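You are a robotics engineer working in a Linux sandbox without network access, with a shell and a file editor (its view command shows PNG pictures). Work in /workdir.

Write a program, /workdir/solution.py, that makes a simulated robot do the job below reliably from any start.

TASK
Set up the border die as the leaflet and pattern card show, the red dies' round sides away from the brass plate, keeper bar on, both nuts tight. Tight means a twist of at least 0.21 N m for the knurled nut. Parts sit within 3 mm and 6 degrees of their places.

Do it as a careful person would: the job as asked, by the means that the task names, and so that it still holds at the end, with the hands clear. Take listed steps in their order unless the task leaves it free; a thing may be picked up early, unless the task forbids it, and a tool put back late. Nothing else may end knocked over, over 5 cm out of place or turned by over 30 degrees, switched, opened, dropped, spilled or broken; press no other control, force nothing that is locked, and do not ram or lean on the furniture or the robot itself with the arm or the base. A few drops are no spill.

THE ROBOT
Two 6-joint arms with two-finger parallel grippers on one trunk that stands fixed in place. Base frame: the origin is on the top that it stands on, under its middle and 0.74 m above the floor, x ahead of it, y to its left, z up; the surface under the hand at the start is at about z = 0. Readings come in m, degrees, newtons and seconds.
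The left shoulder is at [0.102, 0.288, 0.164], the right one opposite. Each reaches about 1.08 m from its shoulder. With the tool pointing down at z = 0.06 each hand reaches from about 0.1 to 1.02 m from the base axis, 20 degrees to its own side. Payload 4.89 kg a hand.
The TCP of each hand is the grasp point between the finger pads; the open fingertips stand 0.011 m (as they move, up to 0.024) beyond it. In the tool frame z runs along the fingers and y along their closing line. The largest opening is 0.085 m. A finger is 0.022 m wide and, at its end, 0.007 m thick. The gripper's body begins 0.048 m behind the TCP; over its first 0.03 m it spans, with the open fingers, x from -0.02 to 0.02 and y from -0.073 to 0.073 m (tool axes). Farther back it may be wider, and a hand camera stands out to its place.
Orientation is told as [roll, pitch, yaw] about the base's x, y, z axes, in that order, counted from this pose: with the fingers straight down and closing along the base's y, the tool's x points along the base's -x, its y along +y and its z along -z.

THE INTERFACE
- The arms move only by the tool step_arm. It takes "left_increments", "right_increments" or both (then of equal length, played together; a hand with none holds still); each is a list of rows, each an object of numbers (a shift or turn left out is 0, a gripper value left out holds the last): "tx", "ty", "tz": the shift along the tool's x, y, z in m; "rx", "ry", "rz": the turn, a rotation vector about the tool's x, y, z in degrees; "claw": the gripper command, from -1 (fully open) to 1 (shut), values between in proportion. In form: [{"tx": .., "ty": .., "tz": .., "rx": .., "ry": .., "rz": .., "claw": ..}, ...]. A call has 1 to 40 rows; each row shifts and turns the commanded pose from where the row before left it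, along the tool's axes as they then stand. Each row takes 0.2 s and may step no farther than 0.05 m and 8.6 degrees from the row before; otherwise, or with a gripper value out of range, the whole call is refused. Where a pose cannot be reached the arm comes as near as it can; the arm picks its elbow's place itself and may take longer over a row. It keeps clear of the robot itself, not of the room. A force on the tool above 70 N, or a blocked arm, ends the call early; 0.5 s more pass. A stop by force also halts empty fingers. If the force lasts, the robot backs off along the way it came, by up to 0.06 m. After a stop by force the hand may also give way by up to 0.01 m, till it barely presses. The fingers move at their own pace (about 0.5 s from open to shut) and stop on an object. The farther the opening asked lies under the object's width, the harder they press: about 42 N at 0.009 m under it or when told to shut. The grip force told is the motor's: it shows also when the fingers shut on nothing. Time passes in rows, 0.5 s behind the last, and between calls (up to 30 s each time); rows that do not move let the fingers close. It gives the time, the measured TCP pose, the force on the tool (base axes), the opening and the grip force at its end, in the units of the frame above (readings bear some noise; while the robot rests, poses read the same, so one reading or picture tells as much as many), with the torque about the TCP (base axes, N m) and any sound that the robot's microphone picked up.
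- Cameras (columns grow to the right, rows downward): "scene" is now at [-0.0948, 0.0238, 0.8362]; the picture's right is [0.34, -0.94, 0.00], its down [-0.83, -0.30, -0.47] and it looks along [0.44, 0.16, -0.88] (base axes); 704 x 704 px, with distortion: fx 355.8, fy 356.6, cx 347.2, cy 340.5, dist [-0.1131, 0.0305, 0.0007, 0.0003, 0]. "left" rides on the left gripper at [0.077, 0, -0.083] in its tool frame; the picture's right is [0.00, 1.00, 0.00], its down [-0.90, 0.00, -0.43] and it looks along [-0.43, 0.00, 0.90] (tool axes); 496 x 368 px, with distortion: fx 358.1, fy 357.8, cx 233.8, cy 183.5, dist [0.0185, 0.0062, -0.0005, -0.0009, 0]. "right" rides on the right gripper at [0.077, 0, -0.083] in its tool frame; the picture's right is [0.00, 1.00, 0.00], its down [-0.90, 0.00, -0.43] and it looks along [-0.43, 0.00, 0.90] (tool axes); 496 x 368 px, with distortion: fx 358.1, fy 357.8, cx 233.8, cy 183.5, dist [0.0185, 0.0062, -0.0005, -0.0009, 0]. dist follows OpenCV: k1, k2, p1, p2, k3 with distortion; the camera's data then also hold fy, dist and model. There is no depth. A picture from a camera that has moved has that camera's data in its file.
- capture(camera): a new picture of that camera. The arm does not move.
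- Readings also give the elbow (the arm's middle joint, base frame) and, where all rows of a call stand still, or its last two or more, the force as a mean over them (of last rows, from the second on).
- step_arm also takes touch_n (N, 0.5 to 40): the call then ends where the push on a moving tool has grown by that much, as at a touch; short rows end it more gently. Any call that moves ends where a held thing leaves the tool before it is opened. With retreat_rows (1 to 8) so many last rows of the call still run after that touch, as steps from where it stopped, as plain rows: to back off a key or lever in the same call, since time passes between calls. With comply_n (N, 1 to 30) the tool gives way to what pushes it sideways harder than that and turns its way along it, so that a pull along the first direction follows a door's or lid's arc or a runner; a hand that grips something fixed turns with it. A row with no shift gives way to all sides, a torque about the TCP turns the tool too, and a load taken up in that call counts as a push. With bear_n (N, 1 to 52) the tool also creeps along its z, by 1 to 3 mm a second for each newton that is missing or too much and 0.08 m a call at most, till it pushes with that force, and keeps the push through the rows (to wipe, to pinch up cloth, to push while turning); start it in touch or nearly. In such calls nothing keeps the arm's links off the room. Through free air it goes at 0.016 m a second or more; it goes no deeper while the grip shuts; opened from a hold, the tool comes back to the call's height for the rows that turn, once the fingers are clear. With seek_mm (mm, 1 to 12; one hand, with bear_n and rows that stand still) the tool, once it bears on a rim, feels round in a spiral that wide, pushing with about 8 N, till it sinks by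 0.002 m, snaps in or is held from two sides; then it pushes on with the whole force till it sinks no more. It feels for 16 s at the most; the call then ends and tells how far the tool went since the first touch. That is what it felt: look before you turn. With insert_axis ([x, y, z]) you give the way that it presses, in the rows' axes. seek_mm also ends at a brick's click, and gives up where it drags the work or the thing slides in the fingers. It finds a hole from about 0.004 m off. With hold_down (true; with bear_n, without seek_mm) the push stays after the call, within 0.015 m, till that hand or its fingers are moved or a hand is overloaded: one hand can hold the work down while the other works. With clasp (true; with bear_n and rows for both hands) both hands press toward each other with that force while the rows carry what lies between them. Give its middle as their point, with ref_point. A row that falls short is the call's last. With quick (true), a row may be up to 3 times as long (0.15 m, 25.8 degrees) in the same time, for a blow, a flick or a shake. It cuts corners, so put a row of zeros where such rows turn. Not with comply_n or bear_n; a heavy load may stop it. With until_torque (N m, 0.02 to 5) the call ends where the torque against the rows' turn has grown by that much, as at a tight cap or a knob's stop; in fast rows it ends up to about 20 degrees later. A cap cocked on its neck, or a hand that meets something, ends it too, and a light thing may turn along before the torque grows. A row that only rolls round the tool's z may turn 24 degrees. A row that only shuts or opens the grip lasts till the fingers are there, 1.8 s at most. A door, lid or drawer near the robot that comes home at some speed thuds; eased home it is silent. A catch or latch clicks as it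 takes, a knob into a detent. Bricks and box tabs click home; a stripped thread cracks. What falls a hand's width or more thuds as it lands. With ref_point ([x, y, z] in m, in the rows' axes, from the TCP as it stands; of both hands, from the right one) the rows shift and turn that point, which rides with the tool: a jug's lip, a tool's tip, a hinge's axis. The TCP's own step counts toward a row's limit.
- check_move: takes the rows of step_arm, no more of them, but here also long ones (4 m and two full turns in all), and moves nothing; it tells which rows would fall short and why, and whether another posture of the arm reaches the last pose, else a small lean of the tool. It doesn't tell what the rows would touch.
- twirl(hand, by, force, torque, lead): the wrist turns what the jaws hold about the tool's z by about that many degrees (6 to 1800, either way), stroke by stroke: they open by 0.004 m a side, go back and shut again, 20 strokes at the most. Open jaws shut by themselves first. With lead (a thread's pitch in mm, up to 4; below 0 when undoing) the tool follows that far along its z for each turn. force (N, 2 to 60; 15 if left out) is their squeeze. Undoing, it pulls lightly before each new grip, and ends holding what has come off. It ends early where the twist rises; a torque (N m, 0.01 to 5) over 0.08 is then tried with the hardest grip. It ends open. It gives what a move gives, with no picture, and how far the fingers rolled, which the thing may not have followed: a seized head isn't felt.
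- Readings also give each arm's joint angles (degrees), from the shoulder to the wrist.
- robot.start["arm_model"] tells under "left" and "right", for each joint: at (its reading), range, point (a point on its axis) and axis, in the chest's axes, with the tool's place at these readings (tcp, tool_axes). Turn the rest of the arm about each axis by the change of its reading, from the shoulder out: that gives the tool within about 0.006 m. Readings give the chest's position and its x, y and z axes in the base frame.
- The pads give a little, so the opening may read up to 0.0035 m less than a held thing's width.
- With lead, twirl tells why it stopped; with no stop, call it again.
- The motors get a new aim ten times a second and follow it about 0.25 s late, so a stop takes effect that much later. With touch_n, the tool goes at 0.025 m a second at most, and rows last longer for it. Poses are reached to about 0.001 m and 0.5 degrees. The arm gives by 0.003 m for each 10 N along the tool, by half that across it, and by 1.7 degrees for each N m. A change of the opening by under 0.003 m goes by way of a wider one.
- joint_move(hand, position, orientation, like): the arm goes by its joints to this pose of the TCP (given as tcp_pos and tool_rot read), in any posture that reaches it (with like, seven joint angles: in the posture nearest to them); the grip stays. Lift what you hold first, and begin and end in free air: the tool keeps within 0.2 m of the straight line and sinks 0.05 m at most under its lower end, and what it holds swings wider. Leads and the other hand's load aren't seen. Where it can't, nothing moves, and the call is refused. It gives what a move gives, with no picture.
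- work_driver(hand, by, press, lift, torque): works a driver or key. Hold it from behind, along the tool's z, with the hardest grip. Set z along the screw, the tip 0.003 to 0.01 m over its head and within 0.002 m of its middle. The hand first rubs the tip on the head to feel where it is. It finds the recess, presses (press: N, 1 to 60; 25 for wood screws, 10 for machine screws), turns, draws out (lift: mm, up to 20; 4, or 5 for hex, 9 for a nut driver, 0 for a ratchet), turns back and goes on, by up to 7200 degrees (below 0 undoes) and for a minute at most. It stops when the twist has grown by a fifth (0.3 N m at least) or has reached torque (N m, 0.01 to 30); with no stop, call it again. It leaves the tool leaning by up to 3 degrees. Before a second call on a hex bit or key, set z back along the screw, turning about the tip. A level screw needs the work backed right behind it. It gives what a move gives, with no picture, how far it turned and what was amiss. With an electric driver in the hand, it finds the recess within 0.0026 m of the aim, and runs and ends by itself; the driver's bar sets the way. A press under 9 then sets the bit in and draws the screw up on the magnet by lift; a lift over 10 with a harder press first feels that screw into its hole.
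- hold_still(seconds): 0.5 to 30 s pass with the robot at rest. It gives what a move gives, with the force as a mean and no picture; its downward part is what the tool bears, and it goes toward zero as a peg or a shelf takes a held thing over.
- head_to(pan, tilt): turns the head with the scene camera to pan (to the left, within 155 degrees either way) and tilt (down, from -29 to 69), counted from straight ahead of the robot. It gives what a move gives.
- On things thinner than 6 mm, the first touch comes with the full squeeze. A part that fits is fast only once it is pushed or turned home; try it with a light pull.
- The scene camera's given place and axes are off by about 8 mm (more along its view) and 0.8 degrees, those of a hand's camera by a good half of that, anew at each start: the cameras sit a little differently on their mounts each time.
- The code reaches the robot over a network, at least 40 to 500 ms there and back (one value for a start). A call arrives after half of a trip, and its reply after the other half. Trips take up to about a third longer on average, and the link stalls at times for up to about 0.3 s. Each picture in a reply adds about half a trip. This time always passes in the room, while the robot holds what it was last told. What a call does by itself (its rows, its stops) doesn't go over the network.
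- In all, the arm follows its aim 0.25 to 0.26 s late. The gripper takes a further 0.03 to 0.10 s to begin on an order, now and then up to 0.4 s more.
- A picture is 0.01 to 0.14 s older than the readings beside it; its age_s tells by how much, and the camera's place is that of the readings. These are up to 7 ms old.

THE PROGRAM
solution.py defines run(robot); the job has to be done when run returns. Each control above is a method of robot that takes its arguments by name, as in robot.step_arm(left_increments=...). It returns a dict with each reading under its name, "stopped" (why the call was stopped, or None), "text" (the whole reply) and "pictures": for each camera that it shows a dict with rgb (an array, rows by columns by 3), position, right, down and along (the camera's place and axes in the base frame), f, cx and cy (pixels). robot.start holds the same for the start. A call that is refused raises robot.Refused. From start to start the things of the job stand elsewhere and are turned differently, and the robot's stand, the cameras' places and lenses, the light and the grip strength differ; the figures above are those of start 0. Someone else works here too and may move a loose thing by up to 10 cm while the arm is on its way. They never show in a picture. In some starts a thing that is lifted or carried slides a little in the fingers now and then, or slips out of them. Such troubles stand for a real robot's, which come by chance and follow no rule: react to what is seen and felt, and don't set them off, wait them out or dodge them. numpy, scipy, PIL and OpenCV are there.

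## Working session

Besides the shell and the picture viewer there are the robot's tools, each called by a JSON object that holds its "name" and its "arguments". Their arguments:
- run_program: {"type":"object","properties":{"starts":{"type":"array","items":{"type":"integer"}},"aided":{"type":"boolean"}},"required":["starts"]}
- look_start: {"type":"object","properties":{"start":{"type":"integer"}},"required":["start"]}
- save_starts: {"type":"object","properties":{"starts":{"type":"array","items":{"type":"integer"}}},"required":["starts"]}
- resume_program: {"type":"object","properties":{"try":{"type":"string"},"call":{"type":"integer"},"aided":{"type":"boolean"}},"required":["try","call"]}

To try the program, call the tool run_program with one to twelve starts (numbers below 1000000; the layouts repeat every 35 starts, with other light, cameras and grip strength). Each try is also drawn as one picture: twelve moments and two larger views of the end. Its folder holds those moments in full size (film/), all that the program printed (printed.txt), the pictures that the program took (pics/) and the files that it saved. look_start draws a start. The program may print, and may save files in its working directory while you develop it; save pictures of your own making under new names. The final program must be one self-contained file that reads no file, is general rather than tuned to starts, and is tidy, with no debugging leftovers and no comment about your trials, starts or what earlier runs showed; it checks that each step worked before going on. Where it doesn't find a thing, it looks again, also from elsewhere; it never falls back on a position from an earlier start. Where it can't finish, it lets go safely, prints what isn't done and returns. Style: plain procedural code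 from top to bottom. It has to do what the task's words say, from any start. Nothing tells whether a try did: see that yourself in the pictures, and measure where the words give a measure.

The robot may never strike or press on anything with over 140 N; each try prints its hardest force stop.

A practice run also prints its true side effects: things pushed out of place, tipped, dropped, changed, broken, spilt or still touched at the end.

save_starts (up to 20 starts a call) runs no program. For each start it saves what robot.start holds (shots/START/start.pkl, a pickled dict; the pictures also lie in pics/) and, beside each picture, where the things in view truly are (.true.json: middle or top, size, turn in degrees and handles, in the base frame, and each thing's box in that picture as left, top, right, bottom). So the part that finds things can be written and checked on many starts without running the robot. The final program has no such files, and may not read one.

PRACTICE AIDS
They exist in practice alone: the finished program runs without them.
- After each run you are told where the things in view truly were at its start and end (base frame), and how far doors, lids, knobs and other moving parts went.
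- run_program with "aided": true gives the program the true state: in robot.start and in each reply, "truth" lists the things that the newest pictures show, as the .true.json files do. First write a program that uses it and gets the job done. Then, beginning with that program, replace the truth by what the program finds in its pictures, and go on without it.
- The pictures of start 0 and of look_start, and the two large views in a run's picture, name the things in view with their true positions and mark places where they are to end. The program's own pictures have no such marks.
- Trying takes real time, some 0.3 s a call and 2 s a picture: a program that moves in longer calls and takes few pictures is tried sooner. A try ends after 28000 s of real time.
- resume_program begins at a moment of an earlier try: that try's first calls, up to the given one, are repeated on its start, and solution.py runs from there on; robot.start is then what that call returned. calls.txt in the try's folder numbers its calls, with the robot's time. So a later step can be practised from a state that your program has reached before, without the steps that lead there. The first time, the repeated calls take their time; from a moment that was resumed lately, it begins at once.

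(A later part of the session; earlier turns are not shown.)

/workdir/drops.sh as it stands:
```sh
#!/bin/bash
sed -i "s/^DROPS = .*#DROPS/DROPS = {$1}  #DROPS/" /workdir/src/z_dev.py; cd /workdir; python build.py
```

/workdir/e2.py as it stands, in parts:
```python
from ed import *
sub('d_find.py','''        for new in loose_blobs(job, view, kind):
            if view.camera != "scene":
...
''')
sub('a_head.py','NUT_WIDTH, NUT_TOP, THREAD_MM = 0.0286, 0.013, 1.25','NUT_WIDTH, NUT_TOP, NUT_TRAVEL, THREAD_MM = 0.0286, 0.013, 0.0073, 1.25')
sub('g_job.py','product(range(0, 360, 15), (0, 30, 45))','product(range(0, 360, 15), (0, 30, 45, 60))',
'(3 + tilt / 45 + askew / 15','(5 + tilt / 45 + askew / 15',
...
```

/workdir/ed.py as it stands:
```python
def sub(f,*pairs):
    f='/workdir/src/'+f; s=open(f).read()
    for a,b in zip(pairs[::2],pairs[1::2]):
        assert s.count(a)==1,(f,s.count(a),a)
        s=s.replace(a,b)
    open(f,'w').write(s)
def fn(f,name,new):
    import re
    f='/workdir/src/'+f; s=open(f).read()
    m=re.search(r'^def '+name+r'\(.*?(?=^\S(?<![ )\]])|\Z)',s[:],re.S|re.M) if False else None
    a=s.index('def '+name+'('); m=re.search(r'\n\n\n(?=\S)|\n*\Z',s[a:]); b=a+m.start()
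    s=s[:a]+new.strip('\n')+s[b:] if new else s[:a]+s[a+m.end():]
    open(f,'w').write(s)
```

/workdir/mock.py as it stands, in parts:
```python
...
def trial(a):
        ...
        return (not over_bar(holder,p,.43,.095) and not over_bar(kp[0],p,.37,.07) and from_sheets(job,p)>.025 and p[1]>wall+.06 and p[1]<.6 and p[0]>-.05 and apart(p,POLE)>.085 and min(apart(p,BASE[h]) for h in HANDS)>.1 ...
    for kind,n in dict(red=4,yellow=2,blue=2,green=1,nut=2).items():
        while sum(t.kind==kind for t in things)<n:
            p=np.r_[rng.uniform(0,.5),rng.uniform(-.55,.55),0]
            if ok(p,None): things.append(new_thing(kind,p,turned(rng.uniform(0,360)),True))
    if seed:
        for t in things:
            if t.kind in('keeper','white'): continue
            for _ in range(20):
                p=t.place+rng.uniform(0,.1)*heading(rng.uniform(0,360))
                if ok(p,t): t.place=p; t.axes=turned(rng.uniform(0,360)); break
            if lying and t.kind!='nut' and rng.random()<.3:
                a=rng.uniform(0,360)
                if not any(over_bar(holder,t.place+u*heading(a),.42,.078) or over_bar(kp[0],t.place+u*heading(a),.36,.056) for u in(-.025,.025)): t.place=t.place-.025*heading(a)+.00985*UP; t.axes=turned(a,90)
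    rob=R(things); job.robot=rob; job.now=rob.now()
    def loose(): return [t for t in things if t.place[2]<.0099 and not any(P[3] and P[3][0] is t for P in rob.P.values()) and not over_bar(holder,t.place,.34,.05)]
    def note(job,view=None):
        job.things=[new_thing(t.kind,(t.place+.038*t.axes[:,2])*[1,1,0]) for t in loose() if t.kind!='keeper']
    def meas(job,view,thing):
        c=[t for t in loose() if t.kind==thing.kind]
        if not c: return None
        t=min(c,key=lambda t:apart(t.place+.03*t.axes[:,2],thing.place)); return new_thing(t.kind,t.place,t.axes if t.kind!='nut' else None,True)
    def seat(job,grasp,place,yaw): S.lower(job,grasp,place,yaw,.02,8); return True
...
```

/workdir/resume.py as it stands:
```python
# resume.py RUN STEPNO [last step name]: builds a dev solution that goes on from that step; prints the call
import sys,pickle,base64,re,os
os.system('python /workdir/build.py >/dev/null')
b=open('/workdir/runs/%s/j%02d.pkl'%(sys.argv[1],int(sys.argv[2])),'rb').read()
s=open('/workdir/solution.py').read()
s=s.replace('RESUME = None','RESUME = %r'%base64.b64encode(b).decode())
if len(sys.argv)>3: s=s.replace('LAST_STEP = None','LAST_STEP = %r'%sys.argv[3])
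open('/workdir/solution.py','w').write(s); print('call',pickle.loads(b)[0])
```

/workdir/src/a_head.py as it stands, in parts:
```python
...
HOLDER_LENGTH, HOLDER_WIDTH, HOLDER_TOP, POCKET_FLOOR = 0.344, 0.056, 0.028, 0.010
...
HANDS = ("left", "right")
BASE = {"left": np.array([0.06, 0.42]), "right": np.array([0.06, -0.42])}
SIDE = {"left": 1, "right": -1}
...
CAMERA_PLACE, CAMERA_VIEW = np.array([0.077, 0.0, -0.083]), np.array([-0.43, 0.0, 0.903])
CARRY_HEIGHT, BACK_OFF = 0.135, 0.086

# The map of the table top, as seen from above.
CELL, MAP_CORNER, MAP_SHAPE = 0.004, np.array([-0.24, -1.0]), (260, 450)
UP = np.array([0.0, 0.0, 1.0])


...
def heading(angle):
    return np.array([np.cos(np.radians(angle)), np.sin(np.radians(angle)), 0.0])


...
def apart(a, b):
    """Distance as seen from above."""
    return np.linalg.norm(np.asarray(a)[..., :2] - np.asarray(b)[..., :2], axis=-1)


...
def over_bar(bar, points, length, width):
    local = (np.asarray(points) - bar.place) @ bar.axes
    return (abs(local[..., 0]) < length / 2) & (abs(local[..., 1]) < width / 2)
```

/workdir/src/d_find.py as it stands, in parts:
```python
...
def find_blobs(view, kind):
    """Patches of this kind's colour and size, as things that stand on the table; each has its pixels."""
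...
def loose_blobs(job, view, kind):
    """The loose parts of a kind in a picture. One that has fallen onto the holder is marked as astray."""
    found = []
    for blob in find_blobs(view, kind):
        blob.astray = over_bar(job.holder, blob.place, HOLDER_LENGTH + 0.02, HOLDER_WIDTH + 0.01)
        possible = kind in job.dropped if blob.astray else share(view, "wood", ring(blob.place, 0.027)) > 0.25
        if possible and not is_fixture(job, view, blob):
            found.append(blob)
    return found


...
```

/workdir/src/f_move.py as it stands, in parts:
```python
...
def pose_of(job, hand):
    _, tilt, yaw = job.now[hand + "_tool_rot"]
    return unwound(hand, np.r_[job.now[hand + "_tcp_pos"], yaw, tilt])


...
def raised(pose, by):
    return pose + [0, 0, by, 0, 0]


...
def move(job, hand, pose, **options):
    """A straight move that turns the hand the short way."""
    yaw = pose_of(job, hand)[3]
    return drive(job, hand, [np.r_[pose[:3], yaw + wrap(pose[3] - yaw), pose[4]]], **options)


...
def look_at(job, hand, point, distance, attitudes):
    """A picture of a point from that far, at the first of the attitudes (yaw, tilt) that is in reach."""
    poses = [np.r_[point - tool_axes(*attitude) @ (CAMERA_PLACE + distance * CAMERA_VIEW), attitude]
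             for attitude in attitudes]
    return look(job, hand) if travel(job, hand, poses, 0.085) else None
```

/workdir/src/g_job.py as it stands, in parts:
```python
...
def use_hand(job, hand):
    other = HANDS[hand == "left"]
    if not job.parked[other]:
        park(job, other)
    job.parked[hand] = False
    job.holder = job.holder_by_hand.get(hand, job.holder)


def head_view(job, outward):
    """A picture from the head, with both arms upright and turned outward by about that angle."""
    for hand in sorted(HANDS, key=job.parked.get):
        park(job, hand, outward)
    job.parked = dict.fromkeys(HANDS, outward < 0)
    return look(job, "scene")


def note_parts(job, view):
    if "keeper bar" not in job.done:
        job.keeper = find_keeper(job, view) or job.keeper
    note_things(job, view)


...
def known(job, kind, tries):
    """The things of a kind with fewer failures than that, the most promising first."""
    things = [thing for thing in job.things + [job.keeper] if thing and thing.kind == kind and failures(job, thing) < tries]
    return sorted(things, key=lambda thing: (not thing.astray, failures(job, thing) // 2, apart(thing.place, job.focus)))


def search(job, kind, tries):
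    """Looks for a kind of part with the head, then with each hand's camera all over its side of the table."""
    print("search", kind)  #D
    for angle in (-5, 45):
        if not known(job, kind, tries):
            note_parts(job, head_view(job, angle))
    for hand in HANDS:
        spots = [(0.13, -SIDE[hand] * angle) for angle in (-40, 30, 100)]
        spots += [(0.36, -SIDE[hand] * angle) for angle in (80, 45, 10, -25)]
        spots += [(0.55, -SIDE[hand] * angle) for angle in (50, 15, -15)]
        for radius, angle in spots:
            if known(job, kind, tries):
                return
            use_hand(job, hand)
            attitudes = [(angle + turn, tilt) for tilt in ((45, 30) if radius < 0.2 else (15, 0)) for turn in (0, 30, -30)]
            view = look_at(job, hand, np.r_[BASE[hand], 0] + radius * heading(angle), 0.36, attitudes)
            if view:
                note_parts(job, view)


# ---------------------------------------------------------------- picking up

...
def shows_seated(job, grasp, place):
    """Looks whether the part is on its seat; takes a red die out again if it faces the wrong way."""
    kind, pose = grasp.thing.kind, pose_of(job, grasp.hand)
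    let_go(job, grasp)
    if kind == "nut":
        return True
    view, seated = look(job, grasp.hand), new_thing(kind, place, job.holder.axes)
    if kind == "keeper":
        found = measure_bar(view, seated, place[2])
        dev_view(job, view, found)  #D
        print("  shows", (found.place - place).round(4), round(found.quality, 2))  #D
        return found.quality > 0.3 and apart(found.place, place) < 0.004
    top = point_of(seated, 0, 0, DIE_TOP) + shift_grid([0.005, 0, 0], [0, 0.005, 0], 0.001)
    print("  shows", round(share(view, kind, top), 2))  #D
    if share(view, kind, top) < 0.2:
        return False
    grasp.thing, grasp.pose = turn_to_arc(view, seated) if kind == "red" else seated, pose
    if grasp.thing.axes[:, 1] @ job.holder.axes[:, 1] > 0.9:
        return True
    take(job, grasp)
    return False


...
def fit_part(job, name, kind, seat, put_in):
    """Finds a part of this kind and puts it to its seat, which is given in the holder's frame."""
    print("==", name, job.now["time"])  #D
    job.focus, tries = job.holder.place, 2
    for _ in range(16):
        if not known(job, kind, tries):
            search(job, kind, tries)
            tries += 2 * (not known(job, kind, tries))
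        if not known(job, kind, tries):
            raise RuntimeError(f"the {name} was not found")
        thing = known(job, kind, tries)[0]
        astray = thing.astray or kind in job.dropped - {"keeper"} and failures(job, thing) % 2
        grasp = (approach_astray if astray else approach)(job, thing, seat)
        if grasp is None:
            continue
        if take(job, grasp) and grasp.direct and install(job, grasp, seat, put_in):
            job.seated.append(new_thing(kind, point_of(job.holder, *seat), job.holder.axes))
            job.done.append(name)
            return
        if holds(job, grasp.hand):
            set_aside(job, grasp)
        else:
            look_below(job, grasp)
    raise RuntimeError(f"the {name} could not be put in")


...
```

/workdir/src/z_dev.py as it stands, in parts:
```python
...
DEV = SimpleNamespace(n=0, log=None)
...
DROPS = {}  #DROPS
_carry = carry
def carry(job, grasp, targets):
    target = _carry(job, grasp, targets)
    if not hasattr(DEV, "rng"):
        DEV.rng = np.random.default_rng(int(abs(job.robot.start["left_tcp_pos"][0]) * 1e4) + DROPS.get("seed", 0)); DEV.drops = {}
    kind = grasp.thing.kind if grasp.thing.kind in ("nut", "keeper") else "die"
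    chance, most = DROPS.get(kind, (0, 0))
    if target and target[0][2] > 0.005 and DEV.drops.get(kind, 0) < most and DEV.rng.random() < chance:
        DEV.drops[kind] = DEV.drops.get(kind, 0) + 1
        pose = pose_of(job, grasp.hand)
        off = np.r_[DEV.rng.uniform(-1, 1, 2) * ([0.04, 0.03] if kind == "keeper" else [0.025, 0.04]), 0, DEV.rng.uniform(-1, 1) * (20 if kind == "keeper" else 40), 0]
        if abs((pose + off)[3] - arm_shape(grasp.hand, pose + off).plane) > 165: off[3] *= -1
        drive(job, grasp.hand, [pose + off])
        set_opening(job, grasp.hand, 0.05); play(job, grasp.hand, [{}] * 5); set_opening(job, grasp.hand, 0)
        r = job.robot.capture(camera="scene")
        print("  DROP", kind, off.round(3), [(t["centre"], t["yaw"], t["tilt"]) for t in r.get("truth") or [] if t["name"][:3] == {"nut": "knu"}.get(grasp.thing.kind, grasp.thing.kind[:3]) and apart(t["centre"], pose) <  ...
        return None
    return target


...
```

View /workdir/v/a.jpg

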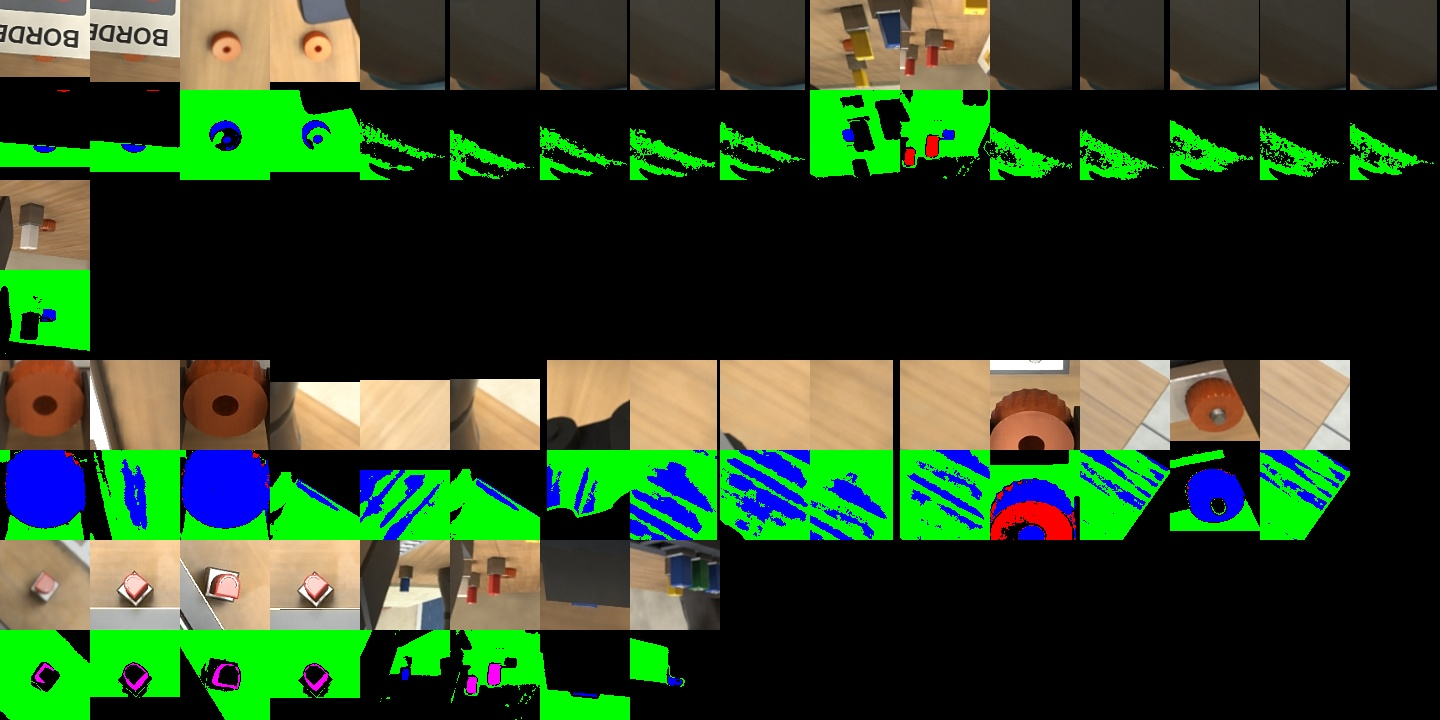

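```bash
cd /workdir && python - <<'E'
from ed import *
sub('d_find.py','''    found = []
    for blob in find_blobs(view, kind):
        blob.astray = over_bar(job.holder, blob.place, HOLDER_LENGTH + 0.02, HOLDER_WIDTH + 0.01)
''','''    found, margin = [], 0.01 * (kind in job.dropped)
    for blob in find_blobs(view, kind):
        blob.astray = over_bar(job.holder, blob.place, HOLDER_LENGTH + 2 * margin, HOLDER_WIDTH + margin)
''')
fn('g_job.py','search','''
def search(job, kind, tries):
    """Looks for a kind of part with the head, then with each hand's camera all over its side of the table.

    Each time that more tries are allowed, it looks from other places.
    """
    print("search", kind)  #D
    shift = (18, 0, -18)[tries // 2 % 3]
    for angle in (-5, 45 - abs(shift)):
        if not known(job, kind, tries):
            note_parts(job, head_view(job, angle))
    for hand, (radius, inward) in product(HANDS, SEARCH_SPOTS):
        if known(job, kind, tries):
            return
        use_hand(job, hand)
        angle = -SIDE[hand] * (inward + shift)
        attitudes = [(angle + turn, tilt) for tilt in ((45, 30) if radius < 0.2 else (15, 0)) for turn in (0, 30, -30)]
        view = look_at(job, hand, np.r_[BASE[hand], 0] + radius * heading(angle), 0.36, attitudes)
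        if view:
            note_parts(job, view)
''')
sub('a_head.py','''CARRY_HEIGHT, BACK_OFF = 0.135, 0.086
''','''CARRY_HEIGHT, BACK_OFF = 0.135, 0.086

# Where a hand's camera searches: the distance from the arm's base, and the angle toward the robot's middle.
SEARCH_SPOTS = ((0.13, -40), (0.13, 30), (0.13, 100), (0.36, 80), (0.36, 45), (0.36, 10), (0.36, -25), (0.3, -65),
                (0.55, -15), (0.55, 15), (0.55, 50))
''')
sub('g_job.py','''    for _ in range(16):
        if not known(job, kind, tries):
            search(job, kind, tries)
            tries += 2 * (not known(job, kind, tries))
        if not known(job, kind, tries):
            raise RuntimeError(f"the {name} was not found")
''','''    for _ in range(20):
        while tries <= 8 and not known(job, kind, tries):
            search(job, kind, tries)
            tries += 2 * (not known(job, kind, tries))
        if not known(job, kind, tries):
            raise RuntimeError(f"no {name} was found that a hand could take")
''')
sub('z_dev.py','''    target = _carry(job, grasp, targets)
''','''    before = pose_of(job, grasp.hand)
    target = _carry(job, grasp, targets)
''',
'''        if abs((pose + off)[3]''','''        if kind == "keeper":
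            off = (before - pose) * [1, 1, 0, 1, 0]
            off *= DEV.rng.uniform(0, min(1, 0.06 / max(0.06, abs(off[0])))) * (DEV.rng.random() < .85)
        if abs((pose + off)[3]''',
'''apart(t["centre"], pose) < .12])''','''apart(t["centre"], pose) < .2])
        if kind == "keeper":
            move(job, grasp.hand, raised(pose, .15)); cv2.imwrite("drop%d.jpg" % DEV.drops[kind], job.robot.capture(camera=grasp.hand)["pictures"][grasp.hand]["rgb"][:, :, ::-1]); move(job, grasp.hand, pose + off)
            if DROPS.get("stop"):
                t = [t for t in job.robot.capture(camera=grasp.hand)["truth"] if t["name"][:3] == "kee"]
                print("  DROP ->", [(x["centre"], x["yaw"], x["tilt"]) for x in t])
                if not t or t[0]["centre"][2] > .007: raise RuntimeError("astray")''')
E
./drops.sh '"keeper": (1, 6), "seed": 1, "stop": 1'; python resume.py 028_start66 9 "keeper bar"
```

```text
1656 lines
call 305
```

```bash
cd /workdir && ls && wc -l src/*.py && cat drops.sh && cat resume.py && cat build.py
```

```text
build.py
col.py
crop.py
devlib.py
dist.py
drops.sh
dv.sh
e1.py
e2.py
ed.py
fix1.npy
fk.py
g4.py
g5.py
geo.py
geo2.py
geo3.py
heads.py
lay.pkl
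lib0.py
lib1.py
mm.py
mock.py
mont.py
moved.py
pics
pk.py
pr.py
resume.py
runs
shots
slips.py
solution.py
src
src_020
src_027
st.py
start0
t1.py
t10.py
t11.py
t12.py
t13.py
t14.py
t2.py
t3.py
t4.py
t5.py
t6.py
t7.py
t8.py
t9.py
v
vis0.py
  103 src/a_head.py
   68 src/b_models.py
  114 src/c_pictures.py
  173 src/d_find.py
  180 src/e_fit.py
  242 src/f_move.py
  632 src/g_job.py
  144 src/z_dev.py
 1656 total
#!/bin/bash
sed -i "s/^DROPS = .*#DROPS/DROPS = {$1}  #DROPS/" /workdir/src/z_dev.py; cd /workdir; python build.py
# resume.py RUN STEPNO [last step name]: builds a dev solution that goes on from that step; prints the call
import sys,pickle,base64,re,os
os.system('python /workdir/build.py >/dev/null')
b=open('/workdir/runs/%s/j%02d.pkl'%(sys.argv[1],int(sys.argv[2])),'rb').read()
s=open('/workdir/solution.py').read()
s=s.replace('RESUME = None','RESUME = %r'%base64.b64encode(b).decode())
if len(sys.argv)>3: s=s.replace('LAST_STEP = None','LAST_STEP = %r'%sys.argv[3])
open('/workdir/solution.py','w').write(s); print('call',pickle.loads(b)[0])
import sys,glob,re
final='final' in sys.argv
s=''.join(open(f).read() for f in sorted(glob.glob('/workdir/src/[a-y]_*.py')))
if final: s=''.join(l for l in s.splitlines(True) if not l.rstrip().endswith('#D'))
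else: s+=open('/workdir/src/z_dev.py').read()
compile(s,'solution.py','exec'); open('/workdir/solution.py','w').write(s); print(len(s.splitlines()),'lines')
```

```bash
cd /workdir && cat src/a_head.py src/b_models.py src/c_pictures.py
```

```text
"""Sets up the border die: nine dies into the holder, the keeper bar over them, both nuts tight.

Lengths are in m and angles in degrees. A pose of a hand is (x, y, z, yaw, tilt): the fingers always
close along a level line, and a positive tilt points them toward the side of the hand's camera.
A thing has a place (the middle of its underside) and axes; the round side of a red die is its +y.
The holder's x runs along its pockets and its +y points away from the brass plate.
"""
import re
from itertools import product
from types import SimpleNamespace

import cv2
import numpy as np
from scipy.optimize import least_squares
from scipy.spatial.distance import cdist
from scipy.spatial.transform import Rotation

# The pattern card from end to end, and the pockets in the leaflet's order.
PATTERN = ("red", "yellow", "red", "blue", "green", "blue", "red", "yellow", "red")
POCKET_ORDER = (4, 3, 5, 1, 7, 2, 6, 0, 8)

# The parts.
PITCH, STUD_X = 0.027, 0.152
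HOLDER_LENGTH, HOLDER_WIDTH, HOLDER_TOP, POCKET_FLOOR = 0.344, 0.056, 0.028, 0.010
BOSS_TOP, STUD_TOP = 0.034, 0.068
SHANK_WIDTH, SHANK_TOP, HEAD_WIDTH, DIE_TOP = 0.0197, 0.024, 0.0138, 0.050
HEAD_MIDDLE = 0.038
KEEPER_LENGTH, KEEPER_WIDTH, KEEPER_TOP = 0.336, 0.034, 0.010
NUT_WIDTH, NUT_TOP, NUT_TRAVEL, THREAD_MM = 0.0286, 0.013, 0.0073, 1.25
TWIST_NEEDED, TWIST_SURE, TWIST_AIM = 0.21, 0.25, 0.29

# The leaflet and the card on their stands (length, depth, top), and how far they lean back for each m of height.
SHEETS, SHEET_LEAN = ((0.42, 0.2, 0.27), (0.32, 0.088, 0.105)), 0.45

# The robot.
HANDS = ("left", "right")
BASE = {"left": np.array([0.06, 0.42]), "right": np.array([0.06, -0.42])}
SIDE = {"left": 1, "right": -1}
POLE = np.array([0.0, 0.0])
POLE_PARTS = [(0, 0, 0.024, 1.0), (0, 0, 0.056, 0.04), (0.04, 0, 0.028, 0.115)]
FINGERTIP, PAD_HALF, WRIST_RADIUS = 0.024, 0.011, 0.088
CAMERA_PLACE, CAMERA_VIEW = np.array([0.077, 0.0, -0.083]), np.array([-0.43, 0.0, 0.903])
CARRY_HEIGHT, BACK_OFF = 0.135, 0.086

# Where a hand's camera searches: the distance from the arm's base, and the angle toward the robot's middle.
SEARCH_SPOTS = ((0.13, -40), (0.13, 30), (0.13, 100), (0.36, 80), (0.36, 45), (0.36, 10), (0.36, -25), (0.3, -65),
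                (0.55, -15), (0.55, 15), (0.55, 50))

# The map of the table top, as seen from above.
CELL, MAP_CORNER, MAP_SHAPE = 0.004, np.array([-0.24, -1.0]), (260, 450)
UP = np.array([0.0, 0.0, 1.0])


# ---------------------------------------------------------------- geometry

def wrap(angle, period=360):
    return (angle + period / 2) % period - period / 2


def heading(angle):
    return np.array([np.cos(np.radians(angle)), np.sin(np.radians(angle)), 0.0])


def bearing(vector):
    return np.degrees(np.arctan2(vector[1], vector[0]))


def turned(yaw, pitch=0.0, roll=0.0):
    return Rotation.from_euler("xyz", [roll, pitch, yaw], degrees=True).as_matrix()


def tool_axes(yaw, tilt=0.0, roll=0.0):
    return turned(yaw, tilt, roll) * [-1, 1, -1]


def apart(a, b):
    """Distance as seen from above."""
    return np.linalg.norm(np.asarray(a)[..., :2] - np.asarray(b)[..., :2], axis=-1)


def new_thing(kind, place, axes=None, measured=False):
    return SimpleNamespace(kind=kind, place=np.array(place, float), measured=measured, astray=False,
                           axes=np.eye(3) if axes is None else axes)


def yaw_of(thing):
    return bearing(thing.axes[:, 0])


def point_of(thing, x, y=0.0, z=0.0):
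    return thing.place + thing.axes @ [x, y, z]


def head_of(thing):
    """The middle of a die's coloured head; of other things, their place."""
    return point_of(thing, 0, 0, HEAD_MIDDLE) if thing.kind in PATTERN else thing.place


def over_bar(bar, points, length, width):
    local = (np.asarray(points) - bar.place) @ bar.axes
    return (abs(local[..., 0]) < length / 2) & (abs(local[..., 1]) < width / 2)


# ---------------------------------------------------------------- edge models of the parts
# A model has a row for each point on an edge: the point, the edge's direction, the normals of
# the two faces that meet there, and whether the edge shows only as an outline.

def box_outline(length, width, x=0.0):
    return np.array([[-1, -1], [1, -1], [1, 1], [-1, 1]]) * [length / 2, width / 2] + [x, 0]


def round_outline(width, x=0.0, corners=24):
    return np.array([heading(360 * i / corners)[:2] * width / 2 + [x, 0] for i in range(corners)])


def edge_rows(start, end, normal, other_normal, spacing, outline_only=False):
    length = np.linalg.norm(end - start)
    count = max(1, int(length / spacing))
    return [np.r_[start + (end - start) * (i + 1) / (count + 1), (end - start) / length, normal,
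                  other_normal, outline_only] for i in range(count)]


def sides_of(outline):
    """The start, end and outward normal of each side of an anticlockwise outline."""
    corners = np.c_[outline, np.zeros(len(outline))]
    ends = np.roll(corners, -1, axis=0)
    normals = np.cross(ends - corners, UP)
    return list(zip(corners, ends, normals / np.linalg.norm(normals, axis=1)[:, None]))


def prism_edges(outline, bottom, top, spacing, with_foot=True):
    rows, sides = [], sides_of(outline)
    for i, (start, end, normal) in enumerate(sides):
        before = sides[i - 1][2]
        rows += edge_rows(start + top * UP, end + top * UP, normal, UP, spacing)
        if with_foot:
            rows += edge_rows(start + bottom * UP, end + bottom * UP, normal, -UP, spacing)
        rows += edge_rows(start + bottom * UP, start + top * UP, normal, before, spacing,
                          normal @ before > 0.5)
    return rows


def hole_edges(outline, top, spacing):
    return [row for start, end, normal in sides_of(outline)
            for row in edge_rows(start + top * UP, end + top * UP, UP, -normal, spacing)]


def build_models():
    half = HEAD_WIDTH / 2
    dee = np.array([[-half, -half], [half, -half]] + [heading(a)[:2] * half for a in range(0, 181, 18)])
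    shank = prism_edges(box_outline(SHANK_WIDTH, SHANK_WIDTH), 0, SHANK_TOP, 0.003)
    square_die = shank + prism_edges(box_outline(HEAD_WIDTH, HEAD_WIDTH), SHANK_TOP, DIE_TOP, 0.003)
    holder = prism_edges(box_outline(HOLDER_LENGTH, HOLDER_WIDTH), 0, HOLDER_TOP, 0.005, False)
    keeper = prism_edges(box_outline(KEEPER_LENGTH, KEEPER_WIDTH), 0, KEEPER_TOP, 0.005, False)
    for x in PITCH * np.arange(-4, 5):
        holder += hole_edges(box_outline(0.0232, 0.0232, x), HOLDER_TOP, 0.005)
        keeper += hole_edges(box_outline(0.0182, 0.0182, x), KEEPER_TOP, 0.004)
    for x in (-STUD_X, STUD_X):
        holder += prism_edges(round_outline(0.025, x), HOLDER_TOP, BOSS_TOP, 0.007, False)
        holder += prism_edges(round_outline(0.0078, x, 12), BOSS_TOP, STUD_TOP, 0.004, False)
        keeper += hole_edges(round_outline(0.0114, x, 12), KEEPER_TOP, 0.004)
    nut = prism_edges(round_outline(NUT_WIDTH, 0, 32), 0, NUT_TOP, 0.004)
    nut += hole_edges(round_outline(0.0085, 0, 16), NUT_TOP, 0.004)
    models = dict.fromkeys(("blue", "green", "yellow", "white"), square_die)
    models.update(red=shank + prism_edges(dee, SHANK_TOP, DIE_TOP, 0.003), nut=nut, keeper=keeper, holder=holder)
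    return {kind: np.array(rows) for kind, rows in models.items()}


MODELS = build_models()


# ---------------------------------------------------------------- pictures

def given_axes(picture):
    u, _, v = np.linalg.svd(np.array([picture["right"], picture["down"], picture["along"]]).T)
    return u @ v


def make_view(job, camera, picture, given_place):
    """A picture with its camera's data and with its pixels sorted by colour, as against the table's wood."""
    image = cv2.GaussianBlur(picture["rgb"].astype(np.float32), (0, 0), 0.5)
    level = np.log(image + 4)
    red, blue, light = level[..., 0] - level[..., 1], level[..., 2] - level[..., 1], level[..., 1]
    brown = (red - blue > 0.42) & (red - blue < 1.0) & (red > 0.05) & (red < 0.4)
    if brown.mean() > 0.05 or camera not in job.wood_colour:
        job.wood_colour[camera] = [np.median(channel[brown]) for channel in (red, blue, light)]
    red, blue, light = (c - wood for c, wood in zip((red, blue, light), job.wood_colour[camera]))
    grey = (red < -0.08) & (red > -0.35) & (blue > 0.17) & (blue < 0.6)
    masks = {
        "wood": (abs(red) < 0.11) & (abs(blue) < 0.16) & (light > -0.8) & (light < 0.5),
        "red": (red > 0.3) & (blue > -0.25 * red) | (red > 0.14) & (blue > 0.14),
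        "nut": (red > 0.17) & (blue < -0.3 * red) | (red > -0.1) & (blue < 0.15) & (blue > -0.35) & (light > 0.5),
        "yellow": (red > -0.28) & ((red < 0.1) & (blue < -0.4) | (red < -0.04) & (blue < -0.12) & (light > 0.4)),
        "blue": (red < -0.3) & (blue > 0.62),
        "green": (red < -0.36) & (blue < 0.28),
        "white": grey & (light > 0.3),
        "bore": (red > 0.1) & (light < cv2.blur(light, (15, 15)) - 0.25),
        "brass": (red > -0.1) & (red < 0.3) & (blue < -0.3),
        "dark": (light < 0.0) & (blue > 0.17),
    }
    clear = np.pad(np.ones(np.subtract(light.shape, 8), np.float32), 4)
    return SimpleNamespace(camera=camera, image=image, masks=masks, light=light, clear=clear, mount=job.mount[camera],
                           given_place=np.array(given_place), given_axes=given_axes(picture),
                           lens=np.array([picture[key] for key in ("f", "fy", "cx", "cy")]),
                           dist=np.array(picture["dist"], float))


def camera_of(view):
    """The camera's place and axes, corrected for the way it sits on its mount."""
    return (view.given_place + view.given_axes @ view.mount[:3],
            view.given_axes @ Rotation.from_rotvec(view.mount[3:]).as_matrix())


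def project(view, points):
    """Pixels of points; those behind or far beside the camera come out far outside the picture."""
    place, axes = camera_of(view)
    local = (np.atleast_2d(points) - place) @ axes
    x, y = (np.clip(local[..., i] / np.maximum(local[..., 2], 1e-3), -3, 3) for i in (0, 1))
    k1, k2, p1, p2, k3 = view.dist
    square = np.minimum(x * x + y * y, 3.0)
    gain = 1 + square * (k1 + square * (k2 + square * k3))
    bent = np.stack([x * gain + 2 * p1 * x * y + p2 * (square + 2 * x * x),
                     y * gain + p1 * (square + 2 * y * y) + 2 * p2 * x * y], axis=-1)
    return bent * view.lens[:2] + view.lens[2:]


def point_at_height(view, pixel, height):
    fx, fy, cx, cy = view.lens
    matrix = np.array([[fx, 0, cx], [0, fy, cy], [0, 0, 1]])
    place, axes = camera_of(view)
    ray = axes @ np.r_[cv2.undistortPoints(np.array([[pixel]], float), matrix, view.dist).ravel(), 1]
    return place + ray * (height - place[2]) / min(ray[2], -1e-3)


def sample(image, pixels):
    """The image's values at an array of pixels; zero outside of it."""
    grid = np.asarray(pixels, np.float32)
    values = cv2.remap(image.astype(np.float32, copy=False), grid.reshape(-1, grid.shape[-2], 2), None,
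                       cv2.INTER_LINEAR)
    return values.reshape(grid.shape[:-1] + image.shape[2:])


def share(view, colour, points):
    """The share of these points that show the colour."""
    return sample(view.masks[colour], project(view, points)).mean()


def ring(middle, radius):
    return np.asarray(middle) + radius * np.array([heading(a) for a in range(0, 360, 15)])


def map_points(height):
    rows, columns = np.indices(MAP_SHAPE)
    return np.dstack([MAP_CORNER[0] + CELL * rows, MAP_CORNER[1] + CELL * columns, np.full(MAP_SHAPE, height)])


def map_value(grid, points):
    cells = np.clip(np.round((np.asarray(points)[..., :2] - MAP_CORNER) / CELL), 0, np.array(MAP_SHAPE) - 1)
    return grid[cells[..., 0].astype(int), cells[..., 1].astype(int)]


def from_above(view, colour, height):
    return sample(view.masks[colour], project(view, map_points(height)))


def disc(width):
    return cv2.getStructuringElement(cv2.MORPH_ELLIPSE, (int(width) | 1, int(width) | 1))


def look(job, camera):
    picture = job.robot.capture(camera=camera)["pictures"][camera]
    if camera == "scene":
        return make_view(job, camera, picture, picture["position"])
    pose = pose_of(job, camera)
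    view = make_view(job, camera, picture, pose[:3] + given_axes(picture) @ job.camera_offset[camera])
    points = gripper_points(job.now[camera + "_grip_width"])
    for side in (-1, 1):
        for front, back in ((0.03, -0.014), (-0.012, -0.05)):
            finger = points[(side * points[:, 1] > 0) & (points[:, 2] < front) & (points[:, 2] > back)]
            outline = project(view, pose[:3] + finger @ tool_axes(*pose[3:]).T)
            cv2.fillConvexPoly(view.clear, cv2.convexHull(outline.astype(np.int32)), 0)
    dev_view(job, view)  #D
    return view
```

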